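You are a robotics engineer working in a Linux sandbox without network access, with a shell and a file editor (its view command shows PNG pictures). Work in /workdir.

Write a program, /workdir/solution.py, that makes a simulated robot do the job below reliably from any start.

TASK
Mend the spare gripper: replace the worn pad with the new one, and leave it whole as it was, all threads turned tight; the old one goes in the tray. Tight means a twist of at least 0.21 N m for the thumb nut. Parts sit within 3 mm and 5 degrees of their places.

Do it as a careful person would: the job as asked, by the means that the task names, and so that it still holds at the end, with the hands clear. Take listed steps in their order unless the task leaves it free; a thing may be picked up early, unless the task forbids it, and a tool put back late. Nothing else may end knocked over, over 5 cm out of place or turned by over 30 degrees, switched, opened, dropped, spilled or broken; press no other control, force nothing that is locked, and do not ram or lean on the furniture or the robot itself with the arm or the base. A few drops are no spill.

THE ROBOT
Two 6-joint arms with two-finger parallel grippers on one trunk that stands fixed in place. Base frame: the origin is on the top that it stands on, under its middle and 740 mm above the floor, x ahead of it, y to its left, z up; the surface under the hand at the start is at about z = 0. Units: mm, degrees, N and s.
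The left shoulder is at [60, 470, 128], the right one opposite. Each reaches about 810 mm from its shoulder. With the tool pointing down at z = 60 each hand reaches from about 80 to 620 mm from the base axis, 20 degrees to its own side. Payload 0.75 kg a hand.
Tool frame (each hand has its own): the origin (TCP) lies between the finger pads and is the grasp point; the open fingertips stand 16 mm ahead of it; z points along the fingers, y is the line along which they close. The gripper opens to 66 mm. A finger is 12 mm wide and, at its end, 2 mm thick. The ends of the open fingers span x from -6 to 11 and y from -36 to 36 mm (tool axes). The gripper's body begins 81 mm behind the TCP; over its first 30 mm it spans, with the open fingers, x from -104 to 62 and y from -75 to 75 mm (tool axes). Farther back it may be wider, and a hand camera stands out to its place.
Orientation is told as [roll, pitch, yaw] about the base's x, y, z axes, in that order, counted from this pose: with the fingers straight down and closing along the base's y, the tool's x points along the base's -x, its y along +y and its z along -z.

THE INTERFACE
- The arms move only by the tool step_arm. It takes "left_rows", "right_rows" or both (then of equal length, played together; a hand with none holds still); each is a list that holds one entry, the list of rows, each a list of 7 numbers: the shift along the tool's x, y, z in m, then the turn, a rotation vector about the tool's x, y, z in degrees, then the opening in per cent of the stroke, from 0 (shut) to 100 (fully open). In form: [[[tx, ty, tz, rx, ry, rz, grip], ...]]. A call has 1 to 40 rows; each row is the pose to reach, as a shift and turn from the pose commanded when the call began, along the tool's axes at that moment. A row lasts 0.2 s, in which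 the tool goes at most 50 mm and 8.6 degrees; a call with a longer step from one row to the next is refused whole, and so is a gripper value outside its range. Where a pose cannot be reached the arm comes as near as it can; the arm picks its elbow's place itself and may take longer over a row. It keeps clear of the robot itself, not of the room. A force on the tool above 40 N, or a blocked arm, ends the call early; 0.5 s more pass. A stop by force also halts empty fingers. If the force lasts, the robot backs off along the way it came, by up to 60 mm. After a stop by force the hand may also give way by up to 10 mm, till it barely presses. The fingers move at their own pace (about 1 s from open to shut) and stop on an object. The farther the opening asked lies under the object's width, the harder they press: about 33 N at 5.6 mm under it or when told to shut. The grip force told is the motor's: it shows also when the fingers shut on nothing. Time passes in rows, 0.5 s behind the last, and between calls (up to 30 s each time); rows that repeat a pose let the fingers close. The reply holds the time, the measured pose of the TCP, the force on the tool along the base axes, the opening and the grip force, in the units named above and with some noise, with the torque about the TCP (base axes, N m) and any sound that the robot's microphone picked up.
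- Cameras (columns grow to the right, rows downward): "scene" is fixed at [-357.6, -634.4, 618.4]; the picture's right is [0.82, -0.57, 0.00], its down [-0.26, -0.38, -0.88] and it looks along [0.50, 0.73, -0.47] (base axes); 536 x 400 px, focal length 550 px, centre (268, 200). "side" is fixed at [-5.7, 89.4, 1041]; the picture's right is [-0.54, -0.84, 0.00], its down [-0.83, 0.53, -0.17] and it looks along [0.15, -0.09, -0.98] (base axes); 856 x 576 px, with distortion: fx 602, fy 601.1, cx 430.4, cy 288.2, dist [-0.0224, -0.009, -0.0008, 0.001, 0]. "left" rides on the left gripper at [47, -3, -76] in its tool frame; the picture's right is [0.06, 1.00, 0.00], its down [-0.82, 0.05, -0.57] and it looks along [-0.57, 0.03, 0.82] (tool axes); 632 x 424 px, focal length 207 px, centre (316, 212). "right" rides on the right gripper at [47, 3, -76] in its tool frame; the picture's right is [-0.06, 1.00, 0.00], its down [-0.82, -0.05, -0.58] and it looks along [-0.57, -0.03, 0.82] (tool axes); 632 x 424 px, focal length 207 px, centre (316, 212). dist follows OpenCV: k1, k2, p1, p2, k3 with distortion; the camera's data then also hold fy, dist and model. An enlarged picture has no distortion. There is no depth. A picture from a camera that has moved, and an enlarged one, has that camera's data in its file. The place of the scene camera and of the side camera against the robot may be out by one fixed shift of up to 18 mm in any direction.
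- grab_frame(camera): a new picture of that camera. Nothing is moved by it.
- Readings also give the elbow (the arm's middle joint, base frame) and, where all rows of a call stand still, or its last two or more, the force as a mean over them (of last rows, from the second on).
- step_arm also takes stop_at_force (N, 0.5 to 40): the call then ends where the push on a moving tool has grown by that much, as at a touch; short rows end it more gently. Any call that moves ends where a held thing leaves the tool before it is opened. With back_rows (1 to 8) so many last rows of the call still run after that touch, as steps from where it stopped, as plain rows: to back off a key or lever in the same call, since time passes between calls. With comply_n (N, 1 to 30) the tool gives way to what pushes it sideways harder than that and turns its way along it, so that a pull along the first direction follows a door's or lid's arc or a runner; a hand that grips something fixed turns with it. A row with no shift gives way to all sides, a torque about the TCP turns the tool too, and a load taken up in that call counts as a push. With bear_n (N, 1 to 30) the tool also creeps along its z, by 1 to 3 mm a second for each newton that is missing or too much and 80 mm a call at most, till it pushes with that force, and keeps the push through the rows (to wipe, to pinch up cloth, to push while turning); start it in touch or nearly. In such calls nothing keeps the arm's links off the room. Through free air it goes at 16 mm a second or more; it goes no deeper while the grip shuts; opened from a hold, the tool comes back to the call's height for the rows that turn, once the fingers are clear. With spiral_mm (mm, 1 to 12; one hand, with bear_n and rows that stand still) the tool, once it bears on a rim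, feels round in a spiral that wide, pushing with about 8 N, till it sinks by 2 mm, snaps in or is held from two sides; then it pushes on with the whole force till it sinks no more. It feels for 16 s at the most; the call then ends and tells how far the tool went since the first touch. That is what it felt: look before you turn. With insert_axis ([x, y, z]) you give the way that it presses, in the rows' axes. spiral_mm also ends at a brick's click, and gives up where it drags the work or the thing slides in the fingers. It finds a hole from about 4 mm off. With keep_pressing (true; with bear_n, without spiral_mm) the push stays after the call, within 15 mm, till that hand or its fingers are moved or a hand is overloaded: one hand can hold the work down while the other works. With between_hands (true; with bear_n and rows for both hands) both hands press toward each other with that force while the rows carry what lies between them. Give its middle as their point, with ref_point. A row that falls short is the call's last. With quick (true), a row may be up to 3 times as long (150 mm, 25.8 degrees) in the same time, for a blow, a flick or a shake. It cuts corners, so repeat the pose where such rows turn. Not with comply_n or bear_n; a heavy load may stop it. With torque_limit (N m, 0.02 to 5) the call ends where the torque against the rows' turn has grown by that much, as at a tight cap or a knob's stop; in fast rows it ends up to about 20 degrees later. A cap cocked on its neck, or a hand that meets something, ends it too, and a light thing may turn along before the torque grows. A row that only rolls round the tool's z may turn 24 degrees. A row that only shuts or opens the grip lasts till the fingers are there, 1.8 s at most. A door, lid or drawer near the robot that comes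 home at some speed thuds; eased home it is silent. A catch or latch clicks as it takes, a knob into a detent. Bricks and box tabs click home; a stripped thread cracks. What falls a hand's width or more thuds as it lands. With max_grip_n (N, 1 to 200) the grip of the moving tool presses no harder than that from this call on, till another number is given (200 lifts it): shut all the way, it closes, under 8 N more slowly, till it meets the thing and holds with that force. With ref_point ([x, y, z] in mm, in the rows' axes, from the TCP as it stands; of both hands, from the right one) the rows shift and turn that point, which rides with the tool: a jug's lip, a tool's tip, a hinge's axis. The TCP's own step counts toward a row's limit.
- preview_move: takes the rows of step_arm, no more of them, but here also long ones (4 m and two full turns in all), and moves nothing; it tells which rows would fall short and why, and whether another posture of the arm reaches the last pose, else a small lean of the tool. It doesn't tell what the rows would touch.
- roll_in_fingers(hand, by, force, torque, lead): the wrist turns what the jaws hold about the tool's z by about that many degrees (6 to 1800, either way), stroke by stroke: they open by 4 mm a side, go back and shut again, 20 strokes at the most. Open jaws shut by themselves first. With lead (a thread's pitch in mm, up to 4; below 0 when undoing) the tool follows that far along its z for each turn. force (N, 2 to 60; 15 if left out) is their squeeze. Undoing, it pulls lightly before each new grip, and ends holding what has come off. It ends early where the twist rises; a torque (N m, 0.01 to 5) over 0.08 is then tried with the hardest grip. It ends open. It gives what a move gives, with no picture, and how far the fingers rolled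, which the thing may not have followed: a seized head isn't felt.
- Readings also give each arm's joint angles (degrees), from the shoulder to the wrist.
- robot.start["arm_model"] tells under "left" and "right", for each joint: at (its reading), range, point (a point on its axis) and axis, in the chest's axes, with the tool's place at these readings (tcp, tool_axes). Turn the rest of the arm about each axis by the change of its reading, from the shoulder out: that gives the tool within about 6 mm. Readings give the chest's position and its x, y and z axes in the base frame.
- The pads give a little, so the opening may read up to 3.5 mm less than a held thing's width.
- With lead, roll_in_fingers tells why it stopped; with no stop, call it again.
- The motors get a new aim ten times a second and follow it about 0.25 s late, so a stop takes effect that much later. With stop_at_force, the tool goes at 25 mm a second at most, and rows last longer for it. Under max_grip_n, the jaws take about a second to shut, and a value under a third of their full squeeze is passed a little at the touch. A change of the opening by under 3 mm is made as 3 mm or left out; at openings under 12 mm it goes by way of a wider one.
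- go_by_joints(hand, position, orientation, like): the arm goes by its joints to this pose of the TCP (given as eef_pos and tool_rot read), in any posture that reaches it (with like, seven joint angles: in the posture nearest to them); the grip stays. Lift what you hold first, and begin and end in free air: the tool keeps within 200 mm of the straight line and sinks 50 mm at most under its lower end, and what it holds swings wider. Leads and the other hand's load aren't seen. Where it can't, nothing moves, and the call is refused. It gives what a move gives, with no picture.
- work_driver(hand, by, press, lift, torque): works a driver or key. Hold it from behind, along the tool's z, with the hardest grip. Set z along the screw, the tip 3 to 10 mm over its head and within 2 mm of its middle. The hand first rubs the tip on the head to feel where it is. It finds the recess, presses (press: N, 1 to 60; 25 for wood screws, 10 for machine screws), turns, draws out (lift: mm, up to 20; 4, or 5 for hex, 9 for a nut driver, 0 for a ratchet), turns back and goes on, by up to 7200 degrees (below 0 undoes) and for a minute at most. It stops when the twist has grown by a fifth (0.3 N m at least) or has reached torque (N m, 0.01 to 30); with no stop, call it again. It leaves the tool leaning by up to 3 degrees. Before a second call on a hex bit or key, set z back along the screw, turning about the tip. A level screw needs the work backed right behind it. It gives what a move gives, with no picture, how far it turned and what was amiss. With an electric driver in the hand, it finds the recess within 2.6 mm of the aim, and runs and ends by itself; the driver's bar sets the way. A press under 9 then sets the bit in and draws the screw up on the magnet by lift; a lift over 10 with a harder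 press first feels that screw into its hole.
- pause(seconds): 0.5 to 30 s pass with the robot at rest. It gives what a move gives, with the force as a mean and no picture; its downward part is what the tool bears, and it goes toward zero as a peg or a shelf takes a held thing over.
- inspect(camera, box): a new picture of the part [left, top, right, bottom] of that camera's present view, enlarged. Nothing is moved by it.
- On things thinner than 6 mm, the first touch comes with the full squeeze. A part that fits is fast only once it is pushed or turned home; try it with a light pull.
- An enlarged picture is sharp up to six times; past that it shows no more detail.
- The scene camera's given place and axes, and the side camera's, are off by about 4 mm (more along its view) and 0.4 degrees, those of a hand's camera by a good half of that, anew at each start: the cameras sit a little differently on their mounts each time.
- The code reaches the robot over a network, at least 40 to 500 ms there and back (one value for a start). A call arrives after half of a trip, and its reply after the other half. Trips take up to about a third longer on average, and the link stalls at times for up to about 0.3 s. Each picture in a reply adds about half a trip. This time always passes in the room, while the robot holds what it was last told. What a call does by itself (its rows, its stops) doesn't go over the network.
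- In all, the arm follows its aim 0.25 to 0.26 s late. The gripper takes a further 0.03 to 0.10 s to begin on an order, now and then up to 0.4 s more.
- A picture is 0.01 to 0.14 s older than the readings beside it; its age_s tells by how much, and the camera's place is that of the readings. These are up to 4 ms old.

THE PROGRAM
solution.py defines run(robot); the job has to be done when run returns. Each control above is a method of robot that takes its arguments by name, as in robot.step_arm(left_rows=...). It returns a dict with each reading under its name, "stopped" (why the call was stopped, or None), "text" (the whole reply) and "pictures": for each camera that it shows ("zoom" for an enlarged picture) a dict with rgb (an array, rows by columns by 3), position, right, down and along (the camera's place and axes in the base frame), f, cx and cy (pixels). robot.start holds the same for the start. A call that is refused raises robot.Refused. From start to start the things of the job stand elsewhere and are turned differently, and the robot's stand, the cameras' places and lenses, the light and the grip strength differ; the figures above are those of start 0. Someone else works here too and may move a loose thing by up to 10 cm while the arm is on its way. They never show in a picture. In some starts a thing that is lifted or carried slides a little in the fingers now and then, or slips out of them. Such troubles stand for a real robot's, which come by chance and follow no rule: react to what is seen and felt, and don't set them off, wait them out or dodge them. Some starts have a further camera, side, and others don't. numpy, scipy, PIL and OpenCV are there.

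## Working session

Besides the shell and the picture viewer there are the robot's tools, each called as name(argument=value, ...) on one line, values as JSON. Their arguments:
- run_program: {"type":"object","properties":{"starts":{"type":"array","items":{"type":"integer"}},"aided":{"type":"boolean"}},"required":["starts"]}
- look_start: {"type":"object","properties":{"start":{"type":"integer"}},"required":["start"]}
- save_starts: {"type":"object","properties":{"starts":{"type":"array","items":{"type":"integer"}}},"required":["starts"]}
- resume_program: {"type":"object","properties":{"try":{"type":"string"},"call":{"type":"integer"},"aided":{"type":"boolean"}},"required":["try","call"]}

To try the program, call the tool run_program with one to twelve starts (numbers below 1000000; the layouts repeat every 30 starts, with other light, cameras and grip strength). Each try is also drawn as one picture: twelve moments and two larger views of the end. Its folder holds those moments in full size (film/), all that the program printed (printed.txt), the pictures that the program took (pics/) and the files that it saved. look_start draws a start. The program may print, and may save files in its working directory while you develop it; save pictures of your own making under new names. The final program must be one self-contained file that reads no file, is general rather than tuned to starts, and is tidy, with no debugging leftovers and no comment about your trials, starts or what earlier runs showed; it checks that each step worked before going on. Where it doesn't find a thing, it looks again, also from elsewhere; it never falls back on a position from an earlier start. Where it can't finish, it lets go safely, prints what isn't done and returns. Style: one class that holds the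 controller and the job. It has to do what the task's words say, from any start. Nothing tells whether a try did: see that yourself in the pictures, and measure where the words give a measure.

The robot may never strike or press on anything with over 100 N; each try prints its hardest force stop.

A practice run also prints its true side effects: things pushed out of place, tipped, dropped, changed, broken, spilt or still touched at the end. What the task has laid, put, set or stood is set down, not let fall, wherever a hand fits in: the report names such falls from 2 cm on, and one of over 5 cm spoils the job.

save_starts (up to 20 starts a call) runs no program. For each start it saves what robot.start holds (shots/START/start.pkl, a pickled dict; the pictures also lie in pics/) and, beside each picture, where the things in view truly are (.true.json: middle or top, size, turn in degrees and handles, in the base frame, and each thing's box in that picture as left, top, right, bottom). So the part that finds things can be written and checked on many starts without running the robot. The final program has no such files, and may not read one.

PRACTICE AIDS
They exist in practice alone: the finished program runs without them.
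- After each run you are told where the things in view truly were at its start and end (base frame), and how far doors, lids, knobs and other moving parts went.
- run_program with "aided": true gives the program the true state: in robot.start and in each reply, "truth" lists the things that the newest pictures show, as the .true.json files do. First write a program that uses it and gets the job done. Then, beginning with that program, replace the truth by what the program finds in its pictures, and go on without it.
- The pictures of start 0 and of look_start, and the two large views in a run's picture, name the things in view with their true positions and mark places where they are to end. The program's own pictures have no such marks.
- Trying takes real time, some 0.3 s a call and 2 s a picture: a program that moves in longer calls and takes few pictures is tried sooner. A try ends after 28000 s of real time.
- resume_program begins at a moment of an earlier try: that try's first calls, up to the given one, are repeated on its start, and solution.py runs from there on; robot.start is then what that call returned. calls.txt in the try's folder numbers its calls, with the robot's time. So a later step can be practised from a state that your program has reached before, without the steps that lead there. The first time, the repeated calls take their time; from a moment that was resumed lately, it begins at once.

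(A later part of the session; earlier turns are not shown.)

```bash
cd /workdir && awk 'NR>=530 && NR<=960' solution.py | head -c 29500
```

```text
def right_way(views, name, T):
    """A part's pose, or its twin if the holes say so."""
    if "twin" not in PARTS[name]:
        return T
    twin = T @ twist(np.r_[0, 0, 0, PARTS[name]["twin"]], np.array(PARTS[name]["middle"]))
    own, other = (np.mean([holes_shown(view, name, at) for view in views]) for at in (T, twin))
    return twin if other > own + 0.15 else T


def ranked(scored):
    """Tuples that begin with a score, best first."""
    return sorted(scored, key=lambda entry: -entry[0])


# ---------------------------------------------------------------- the controller and the job

HANDS = ("left", "right")
JOINTS = [0, 1, 3, 4, 5, 6]
FRICTION = np.array([0.3, 0.5, 0.45, 0.1, 0.12, 0.35])    # about how far each joint stops short of its aim
ZERO_SPREAD = np.array([1.0, 1.5, 1.5, 2.5, 2.5, 2.5])    # about how far each joint's reading is off
ROW_LIMITS = (48, 8.3)                                    # the longest shift and turn in one row
SWEEP = 300                                               # the wrist's turn in one stroke
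TIGHT, FIRM = 0.23, 0.3                                   # the nut's least and wanted twist (N m); 0.21 are asked for
STANDOFF = 48                                             # from how far the hand looks before it grips
OUTLOOKS = {hand: [downward((x, side * y, z), side * yaw) for x, y, z, yaw in (
    (220, 340, 330, 0), (300, 180, 340, 0), (150, 190, 350, 0), (230, 130, 320, 0), (60, 260, 350, 0),
    (220, 130, 300, -90), (330, 330, 340, -90))] for hand, side in zip(HANDS, (1, -1))}


class Trouble(Exception):
    """A step did not work."""


class Mender:
    def __init__(self, robot):
        self.robot, self.now = robot, dict(robot.start)
        self.chest = pose(self.now["chest position"], Rotation.from_matrix(self.now["chest axes"]).as_matrix().T)
        self.model = self.now["arm_model"]
        self.zero = {hand: np.zeros(6) for hand in HANDS}
        self.lead = {hand: np.array([-FRICTION, FRICTION]) for hand in HANDS}
        self.aim = {hand: self.angles(hand) for hand in HANDS}
        self.opening = {hand: STROKE for hand in HANDS}
        self.lens, self.gain = self.now["pictures"], {hand: np.ones(3) for hand in HANDS}
        self.mount = {hand: inv(self.reading(hand)) @ camera_pose(self.lens[hand]) for hand in HANDS}
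        self.gauged, self.sightings, self.vain, self.visits = set(), [], [], 0
        self.rig, self.main, self.leaflet, self.free = None, None, [], None
        self.on_rig, self.loose, self.held = ["worn pad", "keeper", "nut"], {}, {}
        self.active, self.sure, self.balked, self.tries = "right", True, False, 0
        self.rise, self.torque = 0.0, 0.0

    def call(self, control, **arguments):
        try:
            reply = getattr(self.robot, control)(**arguments)
        except self.robot.Refused as refusal:
            raise Trouble(f"{control} was refused: {refusal}") from refusal
        self.now.update(reply)
        return reply

    # ------------------------------------------------------------ kinematics

    def forward(self, hand, angles):
        """The tool's pose at joint angles, and its shift and turn for a degree of each joint."""
        model, T, hinges = self.model[hand], self.chest, []
        for j, angle in zip(JOINTS, angles):
            axis, point = np.divide(model["axis"][j], np.linalg.norm(model["axis"][j])), np.array(model["point"][j])
            hinges.append((T[:3, :3] @ axis, apply(T, point)))
            T = T @ twist(np.r_[0, 0, 0, axis * (angle - model["at"][j])], point)
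        T = T @ pose(model["tcp"], Rotation.from_matrix(model["tool_axes"]).as_matrix().T)
        axes, points = np.array(hinges).transpose(1, 0, 2)
        return T, np.hstack([np.radians(np.cross(axes, T[:3, 3] - points)), axes]).T

    def solve(self, hand, goal, angles):
        """The joint angles near the given ones that put the tool at a pose, or None."""
        for _ in range(25):
            T, J = self.forward(hand, angles)
            miss = gap(goal, T)
            if np.abs(miss).max() < 2e-3:
                return angles
            step = np.linalg.lstsq(J, miss, rcond=None)[0]
            angles = angles + step / max(1, np.abs(step).max() / 25)
        return None

    def in_range(self, hand, angles, margin=2.0):
        if angles is None:
            return False
        low, high = np.array(self.model[hand]["range"])[JOINTS].T
        read = angles - self.zero[hand]
        return bool(((read > low + margin) & (read < high - margin)).all())

    def reading(self, hand):
        turn = Rotation.from_euler("xyz", self.now[hand + "_tool_rot"], degrees=True).as_matrix()
        return pose(self.now[hand + "_eef_pos"], turn) @ DOWN

    def angles(self, hand):
        """The joint angles as read, to more digits than the reply gives."""
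        rough = np.array(self.now[hand + "_joint angles"])[JOINTS]
        fine = self.solve(hand, self.reading(hand), rough)
        return rough if fine is None else fine

    def tool(self, hand):
        """The true pose of the tool."""
        return self.forward(hand, self.angles(hand) + self.zero[hand])[0]

    def path(self, hand, angles, goal, pace):
        """True joint angles along the straight way to a pose, at most pace mm apart; None if it is out of reach."""
        start = self.forward(hand, angles)[0]
        turn = goal[:3, :3] @ start[:3, :3].T
        yaw = np.degrees(np.arctan2(turn[1, 0] - turn[0, 1], turn[0, 0] + turn[1, 1]))
        shift, lean = goal[:3, 3] - start[:3, 3], rotvec(level((0, 0, 0), -yaw)[:3, :3] @ turn)
        for yaw in (yaw, yaw - np.copysign(360, yaw)):
            count = int(1.5 * max(np.linalg.norm(shift) / pace, np.linalg.norm([*lean, yaw]) / 7.5)) + 1
            path = [angles]
            for t in eased(count)[1:]:
                T = level(start[:3, 3] + t * shift, t * yaw) @ pose(turn=t * lean) @ pose(turn=start[:3, :3])
                path.append(self.solve(hand, T, path[-1]))
                if not self.in_range(hand, path[-1], 0.5):
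                    break
            else:
        return None

    # ------------------------------------------------------------ moving

    def play(self, hand, aims, **options):
        """Send joint aims as rows; returns why the call was stopped, or None."""
        aims = list(aims)
        while aims:
            aim, rows = self.aim[hand], []
            first = last = self.forward(hand, aim)[0]
            while aims and len(rows) < 40 and not (rows and np.linalg.norm(rows[-1][3:]) > 150):
                T = self.forward(hand, aims[0])[0]
                if (np.linalg.norm(gap(T, last).reshape(2, 3), axis=1) > ROW_LIMITS).any():
                    aims.insert(0, (aim + aims[0]) / 2)
                else:
                    aim, last, step = aims.pop(0), T, inv(first) @ T
                    rows.append([*step[:3, 3] / 1000, *rotvec(step)])
            stopped = self.send(hand, rows, aim, **options)
            if stopped:
                return stopped
        return None

    def send(self, hand, rows, aim, **options):
        """Make one call of rows that ends at a joint aim, and check that what the hand held is still there."""
        rows = [[*map(float, row), 100 * self.opening[hand] / STROKE] for row in rows]
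        stopped = self.call("step_arm", **{hand + "_rows": [rows]}, **options)["stopped"]
        self.active, self.aim[hand] = hand, aim
        if not stopped and np.linalg.norm(gap(self.forward(hand, aim)[0], self.reading(hand))[:3]) > 28:
            stopped = "it did not get where it was sent"
        if stopped or "bear_n" in options:
            self.take_up(hand)
        if hand in self.held and not self.holding(hand):
            raise Trouble(f"the {self.held.pop(hand)[0]} has slipped out of the fingers")
        return stopped

    def holding(self, hand):
        name, in_hand = self.held[hand]
        return self.now[hand + "_opening"] > min(finger_gap(name, inv(in_hand)) - 6, 15)

    def take_up(self, hand):
        """Go on from where the robot's own routine or stop has left the arm."""
        self.aim[hand] = self.angles(hand)
        self.lead[hand] -= self.lead[hand].mean(axis=0)

    def follow(self, hand, path, **options):
        """Run through true joint angles, aiming beyond them by what each joint's friction takes."""
        back, ahead = self.lead[hand]
        ways = np.clip(np.diff(path, axis=0) * (len(path) - 1) / 0.05, -1, 1)
        for k in np.flatnonzero(~ways.any(axis=1)):
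            ways[k] = ways[max(k - 1, 0)]
        aims = list(path[1:] - self.zero[hand] + (ahead + back) / 2 + ways * (ahead - back) / 2)
        return self.play(hand, aims + aims[-1:], **options), ways[-1]

    def run_free(self, hand, path):
        """Follow a path through free air, and learn from where the joints come to rest."""
        stopped, way = self.follow(hand, path)
        if stopped:
            raise Trouble(f"the {hand} arm was stopped: {stopped}")
        short = np.clip(path[-1] - self.zero[hand] - self.angles(hand), -0.5, 0.5)
        self.lead[hand] += short * abs(way) * (0.4 + 0.2 * np.array([-way, way]))

    def way_to(self, hand, goal, pace):
        path = self.path(hand, self.angles(hand) + self.zero[hand], goal, pace)
        if path is None:
            raise Trouble(f"the {hand} hand cannot reach {goal[:3, 3].round()}")
        return path

    def move(self, hand, goal, pace=40.0):
        self.run_free(hand, self.way_to(hand, goal, pace))

    def off_goal(self, hand, goal, point):
        """A tool point's way to its goal, its motion per degree of each joint, and the wrist's step onto it."""
        T, J = self.forward(hand, self.angles(hand) + self.zero[hand])
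        J[:3] += np.radians(np.cross(J[3:].T, T[:3, :3] @ point)).T
        miss = gap(goal @ pose(point), T @ pose(point))
        return miss, J, np.r_[0, 0, 0, np.linalg.solve(J[[0, 1, 5], 3:], miss[[0, 1, 5]])]

    def settle(self, hand, goal, point=TIP, side=0.6, height=1.2, lean=0.9):
        """Bring a point of the tool close to its goal; the wrist, which sticks least, does the fine part."""
        for k in range(8):
            angles, (miss, J, step) = self.angles(hand) + self.zero[hand], self.off_goal(hand, goal, point)
            if np.hypot(*miss[:2]) < side and abs(miss[2]) < height and np.abs(miss[3:]).max() < lean:
                return
            rest = miss - J @ step
            if k < 6 and (abs(rest[2]) > height or np.abs(rest[3:]).max() > 0.9 * lean):
                step = np.linalg.solve(J, miss)
                step[:3] *= abs(step[:3]) > 0.12
                step[3:] = np.linalg.solve(J[[0, 1, 5], 3:], (miss - J[:, :3] @ step[:3])[[0, 1, 5]])
            step[3:] *= abs(step[3:]) > (0.18 * side, 0.18 * side, 0.4 * lean)
            # A joint cannot make a very small step, so the wrist first goes a little the other way.
            run_up = np.r_[0, 0, 0, -np.sign(step[3:]) * np.maximum(0.6 - abs(step[3:]), 0)] * (abs(step) < 0.35)
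            self.run_free(hand, angles + np.array([0 * step] + [run_up] * 2 * int(run_up.any()) + [step]))

    def bearing(self, hand):
        """The upward force on the tool."""
        return self.now[hand + "_wrist_force"][2]

    def down(self, hand):
        """Straight down, in the tool's axes."""
        return (-self.tool(hand)[2, :3]).tolist()

    def sink(self, hand, floor, force, goal=None, point=TIP):
        """Let the shoulder alone lower the tool, which keeps it on its line, to a height or until it bears a force.

        If a goal is given, the wrist steers a point of the tool so that it stays straight above that.
        """
        angles = self.angles(hand)
        drop = -1 / self.forward(hand, angles + self.zero[hand])[1][2, 1]
        aim = angles + self.lead[hand].mean(axis=0)
        aim[1] = self.aim[hand][1] + np.clip((aim[1] - self.aim[hand][1]) * np.sign(drop), 0, None) * np.sign(drop)
        for _ in range(int(max(self.tool(hand)[2, 3] - floor, 0) / 1.3) + 12):
            if self.tool(hand)[2, 3] < floor or self.bearing(hand) > force:
                break
            aim = aim + 1.3 * drop * np.eye(6)[1]
            if goal is not None:
                miss, _, step = self.off_goal(hand, goal, point)
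                aim += 0.6 * step * (np.hypot(*miss[:2]) > 0.6)
            if self.play(hand, [aim], stop_at_force=15):
                break

    def lower(self, hand, goal, force):
        """Go straight down to just above a pose, and on until the tool bears a force."""
        if not self.follow(hand, self.way_to(hand, raised(goal, 2), 4), stop_at_force=15)[0]:
            self.sink(hand, goal[2, 3] - 10, force)

    def roll(self, hand, by, step=24, **options):
        """Turn the tool about its own axis, clockwise as seen from above."""
        count = max(int(np.ceil(abs(by) / step)), 1)
        aim = self.aim[hand] + np.r_[np.zeros(5), by * self.roll_sign(hand)]
        return self.send(hand, [[0, 0, 0, 0, 0, by * k / count] for k in range(1, count + 1)], aim, **options)

    def roll_sign(self, hand):
        return np.sign(np.dot(self.model[hand]["axis"][6], self.model[hand]["tool_axes"][2]))

    def set_fingers(self, hand, opening, **options):
        self.opening[hand] = opening
        self.play(hand, [self.aim[hand]] * 2, **options)
        return self.now[hand + "_opening"]

    # ------------------------------------------------------------ looking

    def hand_view(self, hand, picture):
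        """A hand camera's picture as a view, in true colours and with the camera at its true pose."""
        rgb = np.float32((picture["rgb"] + 10.0) * self.gain[hand] - 10)
        fingers = finger_shape(self.now[hand + "_opening"])
        return self.posed(dict(picture, rgb=rgb, hand=hand, angles=self.angles(hand), fingers=fingers))

    def posed(self, view):
        tool = self.forward(view["hand"], view["angles"] + self.zero[view["hand"]])[0]
        return dict(view, tool=tool, pose=tool @ self.mount[view["hand"]], mask=moved(view["fingers"], tool))

    def look(self, hand):
        return self.hand_view(hand, self.call("grab_frame", camera=hand)["pictures"][hand])

    def zoom(self, hand, solids, margin=10.0):
        """An enlarged view of solids, with a margin in mm around them."""
        view = dict(self.lens[hand], pose=self.tool(hand) @ self.mount[hand])
        corners = np.vstack([s["corners"] for s in solids])
        pixels, size = project(view, corners), np.array(view["rgb"].shape[1::-1])
        depth = max(apply(inv(view["pose"]), corners)[:, 2].mean(), 50)
        half = size / 2 * np.clip(((np.ptp(pixels, axis=0) + 2 * margin * view["f"] / depth) / size).max(), 1 / 6, 1)
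        middle = np.clip((pixels.min(axis=0) + pixels.max(axis=0)) / 2, half, size - half)
        frame = [int(round(edge)) for edge in (*(middle - half), *(middle + half))]
        return self.hand_view(hand, self.call("inspect", camera=hand, box=frame)["pictures"]["zoom"])

    def gauge_camera(self, hand):
        """Find where the camera really sits on the hand, from the open fingertips."""
        tips = fingertip_shape(self.now[hand + "_opening"])
        view = dict(self.zoom(hand, moved(tips, self.tool(hand))), mask=[])
        guesses = [pose(depth * view["pose"][:3, 2]) @ view["tool"] for depth in (0, -4, 4, -8, 8)]
        tool, share = max((fit([view], tips, guess, TABLE, np.repeat([3, 0.35], 3), TIP, 7) for guess in guesses),
                          key=lambda fitted: fitted[1])
        if share > 0.85:
            self.mount[hand] = inv(tool) @ view["pose"]
            self.gauged.add(hand)

    def gauge_joints(self, view, rig):
        """Find by how much the joints' readings are off, from this and all earlier sightings of the spare gripper."""
        def unpack(x):
            return dict(zip(HANDS, x[:12].reshape(2, 6))), level((*x[12:14], 0), x[14])

        def misses(x):
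            zero, frame = unpack(x)
            seen = [gap(self.forward(hand, angles + zero[hand])[0] @ T @ pose(JAW_MIDDLE), frame @ pose(JAW_MIDDLE))
                    / np.repeat([1, 0.25], 3) / (0.3 + np.linalg.norm(apply(T, JAW_MIDDLE)) / 150)
                    for hand, angles, T in self.sightings]
            return np.concatenate([*seen, x[:6] / ZERO_SPREAD, x[6:12] / ZERO_SPREAD])

        self.sightings.append((view["hand"], view["angles"], inv(view["tool"]) @ rig))
        first = np.r_[self.zero["left"], self.zero["right"], rig[:2, 3], yaw_of(rig)]
        self.zero, self.rig = unpack(least_squares(misses, first, loss="soft_l1", f_scale=2.0).x)

    def find_rig(self, view):
        """The spare gripper's pose in a wide view, told by its two brass nuts and its one orange pad; or None."""
        nuts = [place for place, _ in patches(view, colour_mask(view, "brass"), TABLE, 112, *PARTS["nut"]["area"])]
        orange, best = colour_mask(view, "orange"), (0.6, None)
        for worn, sound in itertools.permutations(nuts, 2):
            way = sound - worn
            yaw = np.degrees(np.arctan2(-way[0], way[1]))
            guess = level((*(worn + sound)[:2] / 2, 0), yaw) @ pose((0, -SPAN / 2, 0))
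            pads = [silhouette(view, moved(seated(["new pad"]), T)) for T in (guess, guess @ OTHER_JAW)]
            worn_share, sound_share = ((orange & pad).sum() / max(pad.sum(), 1) for pad in pads)
            if abs(np.linalg.norm(way) - SPAN) < 35 and sound_share > worn_share + 0.2:
                rig, share = fit([view], rig_shape(self.on_rig), guess, TABLE, np.repeat([15, 3], 3),
                                 (0, SPAN / 2, 110), 12)
                best = max(best, (share, rig), key=lambda found: found[0])
        return best[1]

    def sight_rig(self, hand):
        """The spare gripper's pose as this hand sees it now, with the wide and the close view that show it."""
        shape, others = rig_shape(self.on_rig), TABLE + self.leaflet + self.loose_shapes()
        for doubt, least in ((1, 0.6), (4, 0.6), (1, 0.5)):
            views = [self.with_load(self.look(hand))]
            rig, share = fit(views, shape, self.rig, others, doubt * np.repeat([4, 1], 3), JAW_MIDDLE, 6 * doubt)
            if share > least:
                views.append(self.with_load(self.zoom(hand, moved(JAW + seated(("nut", "new pad")), rig), 15)))
                rig, share = fit(views, shape, rig, others, np.repeat([2, 0.7], 3), JAW_MIDDLE, 2)
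                if share > least:
                    self.review(views[0])
                    return rig, views
        raise Trouble("the spare gripper is not to be seen")

    def with_load(self, view):
        """The view with what the hand holds counted as standing in front of the lens."""
        if view["hand"] not in self.held:
            return view
        name, in_hand = self.held[view["hand"]]
        return dict(view, mask=view["mask"] + moved(PARTS[name]["shape"], view["tool"] @ in_hand))

    def traces(self, view, name, share=1.0):
        """Where at least a share of a thing may show in a wide view, by its colour, as (place, patch)."""
        part, known = PARTS[name], self.obstacles(name)
        colours = ("brown", "orange", "brass") if name == "worn pad" else (part["colour"],)
        alike = [s for s in known if s["paint"] in map(PAINT.get, colours)]
        taken = cv2.dilate(silhouette(view, alike + view["mask"]).astype(np.uint8), np.ones((5, 5), np.uint8)) > 0
        ground = TABLE + [s for s in known if s["paint"] != PAINT["unknown"] and name != "tray"]
        found = patches(view, colour_mask(view, part["colour"]) & ~taken, ground, part["middle"][2],
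                        share * part["area"][0], part["area"][1])
        return [(place, patch) for place, patch in found
                if clearance(np.linspace(view["pose"][:3, 3], place, 30), ROBOT + self.leaflet) > 0]

    def find(self, view, name):
        """The likeliest rough poses of a thing that rests on the table, from a wide view, best first."""
        found, rig = [], moved(rig_shape(self.on_rig), self.rig)
        for (_, patch), rest in itertools.product(self.traces(view, name), PARTS[name]["rests"]):
            turns = [resting(name, rest, yaw=yaw) for yaw in range(0, 360, 15)]
            matches = ranked(match_patch(view, name, patch, turns, self.obstacles(name)))
            opposite = [m for m in matches if "pad" in name and np.linalg.norm(gap(m[1], matches[0][1])[3:]) > 100]
            found += [(score - 0.04 * any(rest), T) for score, T in matches[:1] + opposite[:1]
                      if clearance(middle_of(name, T)[None] * (1, 1, 0) + (0, 0, 5), rig) > 4]
        return [T for score, T in ranked(found) if score > 0.6][:6]

    def refine(self, views, name, guess, lean):
        """Fit a loose thing to close views; returns how well it shows there (0 to 1), and its pose."""
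        stand, doubt = level(middle_of(name, guess)), PARTS[name].get("doubt", 1)
        T, share = fit(views, moved(PARTS[name]["shape"], inv(stand) @ guess), stand, TABLE + self.obstacles(name),
                       (6 * doubt, 6 * doubt, 4, lean, lean, 10), (0, 0, 0), 7 * doubt, slack=1.0 * (len(views) > 1))
        T = right_way(views, name, T @ inv(stand) @ guess)
        return share * np.mean([self.covers(view, name, T) for view in views]), T

    def sight(self, hand, name):
        """See from where the hand is how a loose thing lies now; tells whether it was found."""
        wide, known, shape = self.with_load(self.look(hand)), self.loose.pop(name), PARTS[name]["shape"]
        # Two rests can have the same outline; a thing that was moved most likely still has the same side up.
        guesses = [(T, 0.3, 1.0 if T[2, :3] @ known[2, :3] > 0.9 else 0.92) for T in self.find(wide, name)]
        if name == "tray":
            guesses.append((at_height(known, 0), 0.3, 1.0))
        elif self.showing(wide, name, known, PARTS[name]["colour"]) > 0.5:
            near = [g for g in guesses if np.linalg.norm(middle_of(name, g[0]) - middle_of(name, known)) < 40]
            guesses = [(known, 1.0, 1.1)] + near
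        if guesses:
            view, found = self.with_load(self.zoom(hand, moved(shape, guesses[0][0]), 14)), []
            for guess, lean, trust in guesses:
                score, T = self.refine([view], name, guess, lean)
                afloat = points_on(moved(shape, T))[:, 2].min() - points_on(moved(shape, guess))[:, 2].min()
                found.append((score * trust * np.exp(-(afloat / 7 / PARTS[name].get("doubt", 1)) ** 2), T))
            score, T = ranked(found)[0]
            if score > 0.45:
                self.loose[name] = T
        return name in self.loose

    def locate(self, hand, name, place):
        """Look from three sides how a part lies at a place, on whatever it may be; tells whether it is there."""
        eyes, seen = [], []
        for T in self.viewpoints(hand, place):
            eye = (T @ self.mount[hand])[:3, 3]
            if len(seen) < 3 and len(eyes) < len(seen) + 2 and all(
                    np.linalg.norm(eye - other) > 70 for other in eyes) and self.go_to(hand, T):
                eyes.append(eye)
                view = self.look(hand)
                near = [trace for trace in self.traces(view, name, 0.25) if np.linalg.norm(trace[0] - place) < 70]
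                for spot, patch in near[:1]:
                    seen.append((view, patch, self.zoom(hand, [dict(corners=spot + [[-25], [25]])], 20)))
        score, T = self.make_out(name, *zip(*seen)) if len(seen) > 1 else (0, None)
        if score > 0.4:
            self.loose[name] = T
        return name in self.loose

    def make_out(self, name, views, masks, close):
        """The pose of a part that wide views show as patches, fitted to close views, and how well it shows there."""
        found = [(0, T) for T in tumbled(name, crossing(views, map(centroid, masks)))]
        for view, patch in zip(views, masks):
            matches = match_patch(view, name, patch, [T for _, T in found], self.obstacles(name))
            found = ranked((a + b, T) for (a, _), (b, T) in zip(found, matches))[:len(found) // 3 + 30]
        guesses = [(T, 0.3, 1.0) for T in self.find(views[-1], name)]
        seat = self.rig @ pose(PARTS[name]["seat"])
        if np.linalg.norm(middle_of(name, seat) - middle_of(name, found[0][1])) < 25:
            guesses.append((raised(seat, THREAD * (name == "nut")), 0.3, 1.0))
        for _, T in found:
            if len(guesses) < 24 and all(np.linalg.norm(gap(T, other)[3:]) > 30
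                                         for other, lean, _ in guesses if lean > 1):
                guesses.append((T, 10, 0.9))
```

```bash
cd /workdir && awk 'NR>960 && NR<=1400' solution.py | head -c 29900
```

```text
        fits, around = [], TABLE + self.obstacles(name)
        for guess, lean, trust in guesses:
            score, T = self.refine(close, name, self.refine(close, name, guess, lean)[1], lean)
            afloat = clearance(points_on(moved(PARTS[name]["shape"], T)), around)
            fits.append((score * trust * (0.7 + 0.3 * np.exp(-(afloat / 4) ** 2)), T))
            if len(fits) > 7 and ranked(fits)[0][0] > 0.75:
                break
        return ranked(fits)[0]

    def note(self, name, views):
        """Remember a thing's place on the table from the nearest view that shows it; tells whether one did."""
        found = [(-np.linalg.norm(view["pose"][:3, 3] - T[:3, 3]), T) for view in views
                 for T in self.find(view, name)[:1]]
        if found:
            self.loose[name] = ranked(found)[0][1]
        return bool(found)

    def showing(self, view, name, T, colour):
        """How much of the core of a thing's silhouette at a pose has a colour (0 to 1); 0.5 if the view cannot tell."""
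        hiding = view["mask"] + above(self.obstacles(name), middle_of(name, T)[2])
        shown = silhouette(view, moved(PARTS[name]["shape"], T)) & ~silhouette(view, hiding)
        core = cv2.erode(shown.astype(np.uint8), np.ones((9, 9), np.uint8), borderValue=0) > 0
        return colour_mask(view, colour)[core].mean() if core.sum() > 60 else 0.5

    def review(self, view):
        """Catch up with loose things that a wide view shows to have moved."""
        for name, T in list(self.loose.items()):
            if self.showing(view, name, T, "table") > 0.7:
                del self.loose[name]
                self.note(name, [view])

    def at_seat(self, view, rig, name):
        """Whether a view shows a part at its seat on the jaw."""
        part, seat = PARTS[name], rig @ pose(PARTS[name]["seat"])
        others = TABLE + moved(rig_shape([other for other in self.on_rig if other != name]), rig)
        T, share = fit([view], part["shape"], seat, others, (1, 1, 3, 1.5, 1.5, 1.5), (0, 0, 0), 3)
        return share > 0.55 and np.abs(gap(T, seat)).max() < 2.5

    def covers(self, view, name, T):
        """How well a part at a pose accounts for its colour in the picture (0 to 1)."""
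        shown, known = silhouette(view, moved(PARTS[name]["shape"], T)), self.obstacles(name)
        coloured = colour_mask(view, PARTS[name]["colour"])
        near = cv2.dilate(shown.astype(np.uint8), np.ones((41, 41), np.uint8)) > 0
        alike = silhouette(view, [s for s in known if s["paint"] == PAINT[PARTS[name]["colour"]]])
        hidden = silhouette(view, view["mask"] + above(known, middle_of(name, T)[2]))
        free = near & (shown | ~alike) & (coloured | ~hidden)
        return overlap(shown & free, coloured & free)

    def sight_held(self, hand):
        """Measure how the part sits in the fingers, where it may have slid down; tells whether that worked."""
        name, in_hand = self.held[hand]
        shape, pinched, best = PARTS[name]["shape"], np.abs(in_hand[1, :3]) > 0.7, (0.6, None)
        view = self.zoom(hand, moved(shape, self.tool(hand) @ in_hand), 13)
        spread = np.r_[np.where(pinched, 0.6, 3), np.where(pinched, 5, 1.5)]
        for doubt, slide in itertools.product((1, 3), (0, 4, 8, 12, 16, -4, -8)):
            T, share = fit([view], shape, raised(view["tool"] @ in_hand, -slide), TABLE + self.obstacles(),
                           spread * doubt, apply(inv(in_hand), TIP), 3 * doubt)
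            best = max(best, (share, T), key=lambda fitted: fitted[0])
            if best[0] > (0.9 if doubt == 1 else 0.75):
                break
        self.sure = best[1] is not None
        if self.sure:
            self.held[hand] = name, inv(view["tool"]) @ right_way([view], name, best[1])
        return self.sure

    def find_leaflet(self, views):
        """The leaflet's board, from where a white strip as long as its foot has bare table before and beside it."""
        white = np.any([on_ground(view, colour_mask(view, "white"), GROUND) for view in views], axis=0)
        signs = np.where(self.free, -1.0, white & (GROUND[:, 0] > self.rig[0, 3] + 70)).reshape(GROUND_SHAPE)
        around, best = np.moveaxis(np.mgrid[-300:301:10, -300:301:10, :1], 0, -1)[:, :, 0], (150, [])
        for yaw in range(-30, 31, 2):
            ahead, aside, _ = np.moveaxis(apply(level((0, 0, 0), -yaw), around), -1, 0)
            strip, border = (abs(ahead - 25) < 30) & (abs(aside) < 210), (abs(ahead - 5) < 50) & (abs(aside) < 290)
            scores = cv2.filter2D(signs, -1, 2.0 * strip - border, borderType=cv2.BORDER_CONSTANT).ravel()
            scores[(np.abs(GROUND[:, :2]) > (590, 350)).any(axis=1)] = 0
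            board = level(GROUND[scores.argmax()], yaw) @ pose((-16, 0, 0))
            best = max(best, (scores.max(), moved(LEAFLET, board)), key=lambda found: found[0])
        return best[1]

    def loose_shapes(self, *but):
        return [s for name, T in self.loose.items() if name not in but
                for s in moved(TRAY_WALLS if name == "tray" else PARTS[name]["shape"], T)]

    def obstacles(self, *but):
        """All that stands on the table, except the named parts."""
        on_rig = [name for name in self.on_rig if name not in but]
        return ROBOT + self.leaflet + moved(rig_shape(on_rig), self.rig) + self.loose_shapes(*but)

    # ------------------------------------------------------------ planning

    def shoulder(self, hand):
        return apply(self.chest, self.model[hand]["point"][1])

    def nearest(self, place):
        return min(HANDS, key=lambda hand: np.linalg.norm(place - self.shoulder(hand)))

    def outward(self, hand, T):
        """The level direction from the shoulder to a pose."""
        way = (T[:3, 3] - self.shoulder(hand)) * (1, 1, 0)
        return way / np.linalg.norm(way)

    def posture(self, hand, goal):
        """The true joint angles for a pose, if it leaves some joint range to spare and the arm before the trunk."""
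        wrist = goal @ pose((0, 0, -200))
        if clearance(np.linspace(self.shoulder(hand), wrist[:3, 3], 30) * (1, 1, 0) + (0, 0, 300), [BEHIND_MAST]) < 55:
            return None
        way = self.outward(hand, wrist)
        angles = np.array([np.degrees(np.arctan2(way[1], way[0])) * self.model[hand]["axis"][0][2], 10, 90, 0, 80, 0])
        T, J = self.forward(hand, angles)
        angles[5] = (yaw_of(goal) - yaw_of(T)) * np.sign(J[5, 5])
        angles = self.solve(hand, goal, angles)
        if angles is None:
            return None
        angles[5] = (angles[5] + 180) % 360 - 180
        return angles if angles[2] > 20 and angles[4] > 15 and self.in_range(hand, angles, 4.0) else None

    def reaches(self, hand, goal):
        return self.posture(hand, goal) is not None

    def swing(self, hand, angles, goal, pace):
        """True joint angles to a pose with every joint turning evenly, at most pace mm apart; or None."""
        end = self.posture(hand, goal)
        if end is None:
            return None
        speeds = np.array([self.forward(hand, q)[1] @ (end - angles) for q in np.linspace(angles, end, 9)])
        count = int(1.5 * (np.linalg.norm(speeds.reshape(-1, 2, 3), axis=2) / (pace, 7.5)).max()) + 1
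        return angles + np.outer(eased(count), end - angles)

    def aloft(self, hand, T, height):
        """The pose straight above T at a height, leaning outward as far as the arm's reach asks; or None."""
        T = at_height(T, max(height, T[2, 3]))
        axis = np.cross(self.outward(hand, T), (0, 0, 1))
        poses = (twist(np.r_[0, 0, 0, axis * lean], apply(T, TIP)) @ T for lean in range(0, 41, 5))
        return next((T for T in poses if self.reaches(hand, T)), None)

    def bulk(self, hand):
        """Points on the hand and on what it holds, in the tool frame."""
        points = hand_points(max(self.now[hand + "_opening"], self.opening[hand]))
        if hand in self.held:
            name, in_hand = self.held[hand]
            points = np.vstack([points, *(s["samples"][::8] for s in moved(PARTS[name]["shape"], in_hand))])
        return points

    def over(self, hand, place, yaw, height):
        """The pose that looks down on a place from a height, if the hand has room there; or None."""
        T = self.aloft(hand, downward(place * (1, 1, 0), yaw), height)
        return T if T is not None and clearance(apply(T, self.bulk(hand)), self.obstacles()) > 20 else None

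    def viewpoints(self, hand, place):
        """Tool poses that give the hand's camera a clear sight of a place, best first."""
        found, around, shifts = [], place + 22 * np.vstack([np.eye(3)[:2], -np.eye(3)[:2]]), range(-120, 121, 30)
        for turn, x, y in itertools.product((0, 180, 90, -90), shifts, shifts):
            T = self.over(hand, place + (x, y, 0), yaw_of(self.tool(hand)) + turn, max(place[2] + 95, 160))
            if T is not None:
                view = dict(self.lens[hand], pose=T @ self.mount[hand])
                pixels, depths = project(view, around), apply(inv(view["pose"]), around)[:, 2]
                inside = (pixels > 25).all() and (pixels < np.subtract(view["rgb"].shape[1::-1], 25)).all()
                hidden = cast(view, pixels, moved(finger_shape(STROKE), T) + self.obstacles())[0] < depths - 25
                if inside and hidden.sum() < 3:
                    away = np.linalg.norm((view["pose"][:3, 3] - place)[:2])
                    found.append((-abs(away - 55) - 40 * hidden.sum() - 30 * (turn != 0), T))
        return [T for _, T in ranked(found)]

    def routes(self, hand, here, goal):
        """Ever longer ways between two poses, each as the kind of path and the end pose of its legs."""
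        yield [(self.path, goal)]
        first, last, aside = here[1, 3], goal[1, 3], 0.75 * OUTLOOKS[hand][0][1, 3]
        # A detour passes well in front of the trunk, at some y and with the tool turned as at one of the ends.
        short = [], [((first + last) / 2, goal)], [(first, goal), (last, goal)]
        long = [(first, here), (last, goal)], [(aside, here)], [(aside, here), (aside, goal)]
        for detours, rise, height in itertools.product((short, long), (1, 0), (130, 190, 230, 290, 340)):
            for detour, across in itertools.product(detours, (self.path, self.swing)):
                in_front = [(across, pose((210, y, height), T[:3, :3])) for y, T in detour]
                stops = [(self.path, here)] * rise + in_front + [(across, goal)]
                yield [(way, self.aloft(hand, T, height)) for way, T in stops] + [(self.path, goal)]

    def route(self, hand, goal):
        """Send the other hand out of the way, and plan a path to a pose that keeps clear of everything known."""
        other = HANDS[hand == "left"]
        if goal is not OUTLOOKS[hand][0] and np.linalg.norm(gap(OUTLOOKS[other][0], self.tool(other))[:3]) > 60:
            self.go_home(other)
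        angles, here = self.angles(hand) + self.zero[hand], self.tool(hand)
        points, solids = self.bulk(hand), [LOW_THINGS] + (ROBOT if self.rig is None else self.obstacles())
        margins = [min(15, *(clearance(apply(T, points), [s]) - 3 for T in (here, goal))) for s in solids]
        for route in self.routes(hand, here, goal):
            path = [angles]
            for way, stop in route:
                leg = None if stop is None else way(hand, path[-1], stop, 25 if hand in self.held else 40)
                if leg is None:
                    break
                swept = np.vstack([apply(self.forward(hand, q)[0], points) for q in (*leg, *(leg[1:] + leg[:-1]) / 2)])
                if any(clearance(swept, [s]) < margin for s, margin in zip(solids, margins)):
                    break
                path += list(leg[1:]) if np.abs(leg[-1] - leg[0]).max() > 0.05 else []
            else:
        return None

    def travel(self, hand, goal):
        path = self.route(hand, goal)
        if path is None:
            raise Trouble(f"the {hand} hand has no clear way to {goal[:3, 3].round()}")
        if len(path) > 1:
            self.run_free(hand, path)

    def room(self, hand, name, T, hold, least, solids, spare=16):
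        """How many mm more than least the open hand keeps from solids as it comes to grip a part at T; or 0."""
        goal, opening = T @ hold, finger_gap(name, hold) + spare
        if np.linalg.norm(goal[:3, 3] - self.shoulder(hand)) > 780 or not clears_table(goal, opening):
            return 0
        if self.in_vain(hand, goal):
            return 0
        points = hand_points(opening)
        room = clearance(apply(goal, np.vstack([points, points - (0, 0, STANDOFF)])), solids) - least
        return room if room > 0 and all(self.reaches(hand, raised(goal, z)) for z in (0, 40)) else 0

    @contextmanager
    def attempt(self, hand, goal):
        """Remember a tool pose if the enclosed moves to it fail, so that another one is chosen next time."""
        try:
            yield
        except Trouble:
            self.vain.append((hand, goal))
            raise

    def in_vain(self, hand, goal):
        return any(hand == other and np.linalg.norm(gap(goal, T)) < 20 for other, T in self.vain)

    def widest(self, name, goal, *openings):
        """The first of some openings that leaves the hand at a pose clear of all but a part; else the last."""
        solids = self.obstacles(name)
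        return next((wide for wide in openings if clearance(apply(goal, hand_points(wide)), solids) > 2), openings[-1])

    def holds(self, name, T):
        """The grasps of a part at T that have the fingers level with each other, as (awkwardness, grasp)."""
        spin = np.degrees(np.arctan2(T[2, 1], T[2, 0])) if name == "nut" and abs(T[2, 2]) < 0.98 else 0
        ground = TABLE + [s for s in moved(BODY, self.rig) if s["corners"][:, 2].max() < middle_of(name, T)[2] - 4]
        found = []
        for yaw, tilt in itertools.product(PARTS[name]["yaws"], range(-180, 180, 15)):
            hold = grasp(name, yaw + spin, tilt)
            goal, lean = T @ hold, 180 - tilt_of(T @ hold)
            if abs(goal[2, 1]) < 0.3 and lean < 53:
                points = hand_points(finger_gap(name, hold) + 16)
                lowest = clearance(apply(goal, points[points[:, 2] > 0]), ground)
                hold = inv(T) @ raised(goal, np.clip(3 - lowest, 0, 4))
                if clearance(apply(hold, points), PARTS[name]["shape"]) > 1.5:
                    found.append((0.2 * lean + 0.2 * (40 - finger_gap(name, hold)) + 0.5 * (yaw != 90), hold))
        return sorted(found, key=lambda entry: entry[0])

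    def grips(self, name, T, least, spare=16):
        """The ways to pick up a part at T, best first, as (hand, grasp)."""
        found, solids = [], self.obstacles(name)
        for hand, (awkward, hold) in itertools.product(HANDS, self.holds(name, T)):
            room = self.room(hand, name, T, hold, least, solids, spare)
            if room:
                away, awkward = self.off_stand(hand, T @ hold), awkward + self.stretch(hand, name, hold) / 2
                found.append((min(room, 10) - awkward + 3 * (away < 25) - away / 500, hand, hold))
        return [(hand, hold) for _, hand, hold in ranked(found)]

    def stretch(self, hand, name, hold):
        """By how many degrees the elbow is too straight for fine work when a grasp has a part above its seat."""
        angles = self.posture(hand, raised(self.rig @ pose(PARTS[name]["seat"]) @ hold, 30))
        return 0 if angles is None or name == "worn pad" else max(42 - angles[2], 0)

    def off_stand(self, hand, goal):
        """How far, in mm and degrees together, the hand is from where it looks before it goes to a pose."""
        return np.linalg.norm(gap(goal @ pose((0, 0, -STANDOFF)), self.tool(hand)))

    def suits(self, hand, name, hold):
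        """Whether a part can be put where it belongs with this hand and grasp."""
        if name == "worn pad":
            return "tray" not in self.loose or self.tray_place(hand, hold) is not None
        if name == "nut":
            off_axis = np.hypot(*apply(inv(hold), PARTS[name]["grip"])[:2])
            return hand == self.main and tilt_of(hold) > 175 and off_axis < 2.8
        seat = self.rig @ pose(PARTS[name]["seat"])
        return self.room(hand, name, seat, hold, 0.5, self.obstacles(name)) > 0

    def tray_place(self, hand, hold):
        """The worn pad's pose in the middle of the tray, with the fingers opening along its length; or None."""
        tray, solids = self.loose["tray"], self.obstacles("worn pad")
        for rest in sorted(PAD["rests"], key=lambda rest: (pose(turn=rest) @ hold)[2, 2]):
            for yaw in (90, -90, 0, 180):
                yaw += yaw_of(tray) - yaw_of(pose(turn=rest) @ hold)
                T = resting("worn pad", rest, tray[:3, 3] + (0, 0, 4), yaw)
                if self.room(hand, "worn pad", T, hold, 4, solids):
                    return T
        return None

    def spots(self, name, radius):
        """Places on the table that were seen to be bare all round."""
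        disc = cv2.getStructuringElement(cv2.MORPH_ELLIPSE, (2 * (radius // 10) + 1,) * 2)
        bare = cv2.erode(self.free.reshape(GROUND_SHAPE).astype(np.uint8), disc, borderValue=0).ravel() > 0
        solids = self.obstacles(name)
        return [p for p in GROUND[bare & (GROUND[:, 0] % 20 == 0) & (GROUND[:, 1] % 20 == 0)]
                if clearance(p[None] + (0, 0, 5), solids) > radius]

    def stances(self, name, hold):
        """The ways in which a grasp can set a part on the table, as (cost, rest it comes to, turn when let go)."""
        found, spins = [], np.array([90, -90]) - yaw_of(hold) if name == "nut" else [0]
        for rest, off, spin in itertools.product(PARTS[name]["rests"], (0, 10, -10, 20, -20), spins):
            rest = pose(turn=rest) @ level((0, 0, 0), spin)
            turn = rest @ pose(turn=off * hold[:3, 1])
            goal = resting(name, turn[:3, :3], (0, 0, 2)) @ hold
            if abs(goal[2, 1]) < 0.2 and clears_table(goal, finger_gap(name, hold) + 16):
                found.append((overturn(name, rest) + abs(off), rest[:3, :3], turn[:3, :3]))
        return sorted(found, key=lambda stance: stance[0])

    def worker(self, name):
        """The hand that is nearest to where a part belongs."""
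        return self.nearest(self.loose["tray"][:3, 3]) if name == "worn pad" and "tray" in self.loose else self.main

    def onward(self, name, rest):
        """A few grasps that can take a part from a rest to its place, or at least to a more upright rest."""
        holds = (hold for _, hold in self.holds(name, resting(name, rest)) if self.suits(self.worker(name), name, hold)
                 or any(cost < overturn(name, rest) - 15 for cost, *_ in self.stances(name, hold)))
        return list(itertools.islice(holds, 6))

    def placing(self, hand, name, hold, rest, turn):
        """Where a grasp can set a part down in a stance so that the work can go on from there; or None."""
        solids, wish, wanted = self.obstacles(name), apply(self.rig, (-110, -90, 0)), self.onward(name, rest)
        for radius, least in ((50, 25), (40, 12), (30, 5)):
            spots = [p for p in self.spots(name, radius) if np.linalg.norm(p - self.shoulder(hand)) < 660]
            for spot in sorted(spots, key=lambda p: np.linalg.norm(p - wish))[:60]:
                for yaw in np.array([90, 0, -90, 180, 45, -45, 135, -135]) - yaw_of(turn @ hold[:3, :3]):
                    T, later = resting(name, turn, spot, yaw), resting(name, rest, spot, yaw)
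                    if self.room(hand, name, raised(T, 2), hold, least, solids) and (not wanted or any(
                            self.room(self.worker(name), name, later, other, least, solids) for other in wanted)):
                        return T
        return None

    def slides(self, name, T):
        """The ways to slide a part into the open, best first, as (how, where the shut fingertips go, their shift).

        They push it from behind or, less surely, press on its top and drag it.
        """
        solids, shape, top = self.obstacles(name), moved(PARTS[name]["shape"], T), apply(T, PARTS[name]["grip"])
        roof = shape[0]["planes"][shape[0]["planes"][:, 2] > 0.01]
        top[2], upward = min(zip(-(roof[:, :2] @ top[:2] + roof[:, 3]) / roof[:, 2], roof[:, 2]))
        points, found = points_on(shape), []
        least, doubt = min(clearance(points, solids), 4) - 2, 10 + 100 * (upward < 0.95) + 30 * len(self.vain)
        low, high = points[:, 2].min() + 4, points[:, 2].max()
        for way, length in itertools.product(circle(24), (35, 70)):
            swept = np.vstack([points + t * length * way for t in (0.15, 0.4, 0.7, 1)])
            if top[0] + length * way[0] > 0 and clearance(swept, solids) > least:
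                tips_over = name == "keeper" and abs(way @ T[:3, 2]) > 0.85     # from its edge onto its face
                gain = clearance(top[None] + length * way, solids) + 200 * tips_over
                found.append((gain - doubt, "drag", top, length * way))
                for z in {low, max(high - 12, low)}:
                    run_up, back = 7 + 0.35 * (high - z), ((top - points[points[:, 2] > z + 5]) @ way).max()
                    behind = np.r_[(top - (back + run_up) * way)[:2], z]
                    found.append((gain - (z - low) / 4, "push", behind, (length + run_up) * way))
        return [slide for _, *slide in ranked(found)]

    def sliding(self, name, T):
        """The best way to slide a part, as (how, hand, its pose on the part, the part's new pose); or None."""
        solids, points, middle = self.obstacles(name), hand_points(0), pose(middle_of(name, T))
        turns = ranked((-abs(lean) - self.off_stand(hand, middle @ turn) / 10, hand, turn) for hand in HANDS
                       for lean in (0, 15, -15, 30, -30, 45) for yaw in range(0, 360, 30)
                       for turn in [level((0, 0, 0), yaw) @ pose(turn=(0, 180 + lean, 0)) @ pose(-TIP)])
        for (how, tips, shift), (_, hand, turn) in itertools.product(self.slides(name, T), turns):
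            goal = pose(tips) @ turn
            stops = (goal, pose(shift / 2) @ goal, pose(shift) @ goal, goal @ pose((0, 0, -STANDOFF)))
            if (all(clears_table(raised(at, 2), 0) and clearance(apply(at, points), solids) > 4 for at in stops)
                    and (how == "drag" or clearance(apply(inv(T) @ goal, points), PARTS[name]["shape"]) > 2)
                    and all(self.reaches(hand, at) for at in stops) and not self.in_vain(hand, goal)):
                return how, hand, inv(T) @ goal, pose(shift) @ T
        return None

    def next_move(self, name):
        """How to go on with a loose part: "grip", "push" or "drag", the hand, its pose on the part, and where to.

        A part that is gripped has no such place if the grasp suits the place where it belongs.
        """
        T = self.loose[name]
        for least, spare in ((4, 16), (1.5, 8), (-3, 8)):
            slide = self.sliding(name, T) if least < 0 else None
            if slide is not None:
                return slide
            grips = self.grips(name, T, least, spare)
            for hand, hold in grips:
                if self.suits(hand, name, hold):
                    return "grip", hand, hold, None
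            options = [(*stance, hand, hold) for hand, hold in grips for stance in self.stances(name, hold)]
            for _, rest, turn, hand, hold in sorted(options, key=lambda option: option[0])[:12]:
                place = self.placing(hand, name, hold, rest, turn)
                if place is not None:
                    return "grip", hand, hold, place
        del self.loose[name]
        self.vain = []
        raise Trouble(f"the {name} lies where neither hand can take it")

    # ------------------------------------------------------------ handling

    def grip(self, hand, name, T, hold):
        """Line the fingers up just clear of the part that was seen at T, then go down and grip it."""
        goal = T @ hold
        self.opening[hand] = self.widest(name, goal, *finger_gap(name, hold) + np.array([16, 12, 8]))
        back = (inv(goal) @ self.tool(hand))[2, 3] + 2
        clear = max(apply(inv(hold), points_on(PARTS[name]["shape"]))[:, 2].min() - TIP[2] - 9, back + 3)
        self.move(hand, goal @ pose((0, 0, back)), 10)
        for stop, side, height in ((goal @ pose((0, 0, clear)), 1.5, 4), (goal, 0.9, 1.2)):
            if not self.follow(hand, self.way_to(hand, stop, 5), stop_at_force=15)[0]:
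                self.settle(hand, stop, side=side, height=height)
            elif np.linalg.norm(gap(goal, self.tool(hand))[:3]) > 3:
                raise Trouble(f"the fingers met something on their way to the {name}")
        self.close_on(hand, name, finger_gap(name, hold))
        self.carry(hand, name, T)

    def pick_up(self, hand):
        """Lift the gripped part clear of where it was; it may slide in the fingers on the way."""
        (name, in_hand), start = self.held[hand], self.tool(hand)
        for _ in range(3):
            short = 40 + (start @ in_hand - self.tool(hand) @ self.held[hand][1])[2, 3]
            if short > 7 and self.follow(hand, self.way_up(hand, short), stop_at_force=25)[0]:
                self.set_fingers(hand, 0)
                self.follow(hand, self.way_to(hand, start, 5), stop_at_force=15)
                self.release(hand)
                raise Trouble(f"the {name} is stuck")
            if short <= 7 or not self.sight_held(hand):
                return

    def close_on(self, hand, name, width):
        if not width - 4.5 < self.set_fingers(hand, 0) < width + 2:
            raise Trouble(f"the fingers did not close on the {name}")

    def carry(self, hand, name, T):
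        """Count the part that was gripped at T as held; the fingers have centred it and set it square."""
        in_hand = inv(self.tool(hand)) @ T
        across, grip = in_hand[1, :3], apply(in_hand, PARTS[name]["grip"])
        across = across * ((1, 1, 0) if name == "nut" else np.abs(across) > 0.7)
        turn = np.degrees(np.cross(in_hand[:3, :3] @ across, (0, 1, 0)))
        in_hand = twist(np.r_[0, -grip[1], 0, turn], grip) @ in_hand
        self.held[hand], self.sure, self.balked, self.tries = (name, in_hand), True, False, 0
        self.loose.pop(name, None)
        self.on_rig = [other for other in self.on_rig if other != name]

    def way_up(self, hand, height):
        """The path straight up, or back along the fingers where the robot's own body is in the way."""
        T, row = self.tool(hand), [float(-height / 1000 * k) for k in self.down(hand)] + [0, 0, 0, 100]
```

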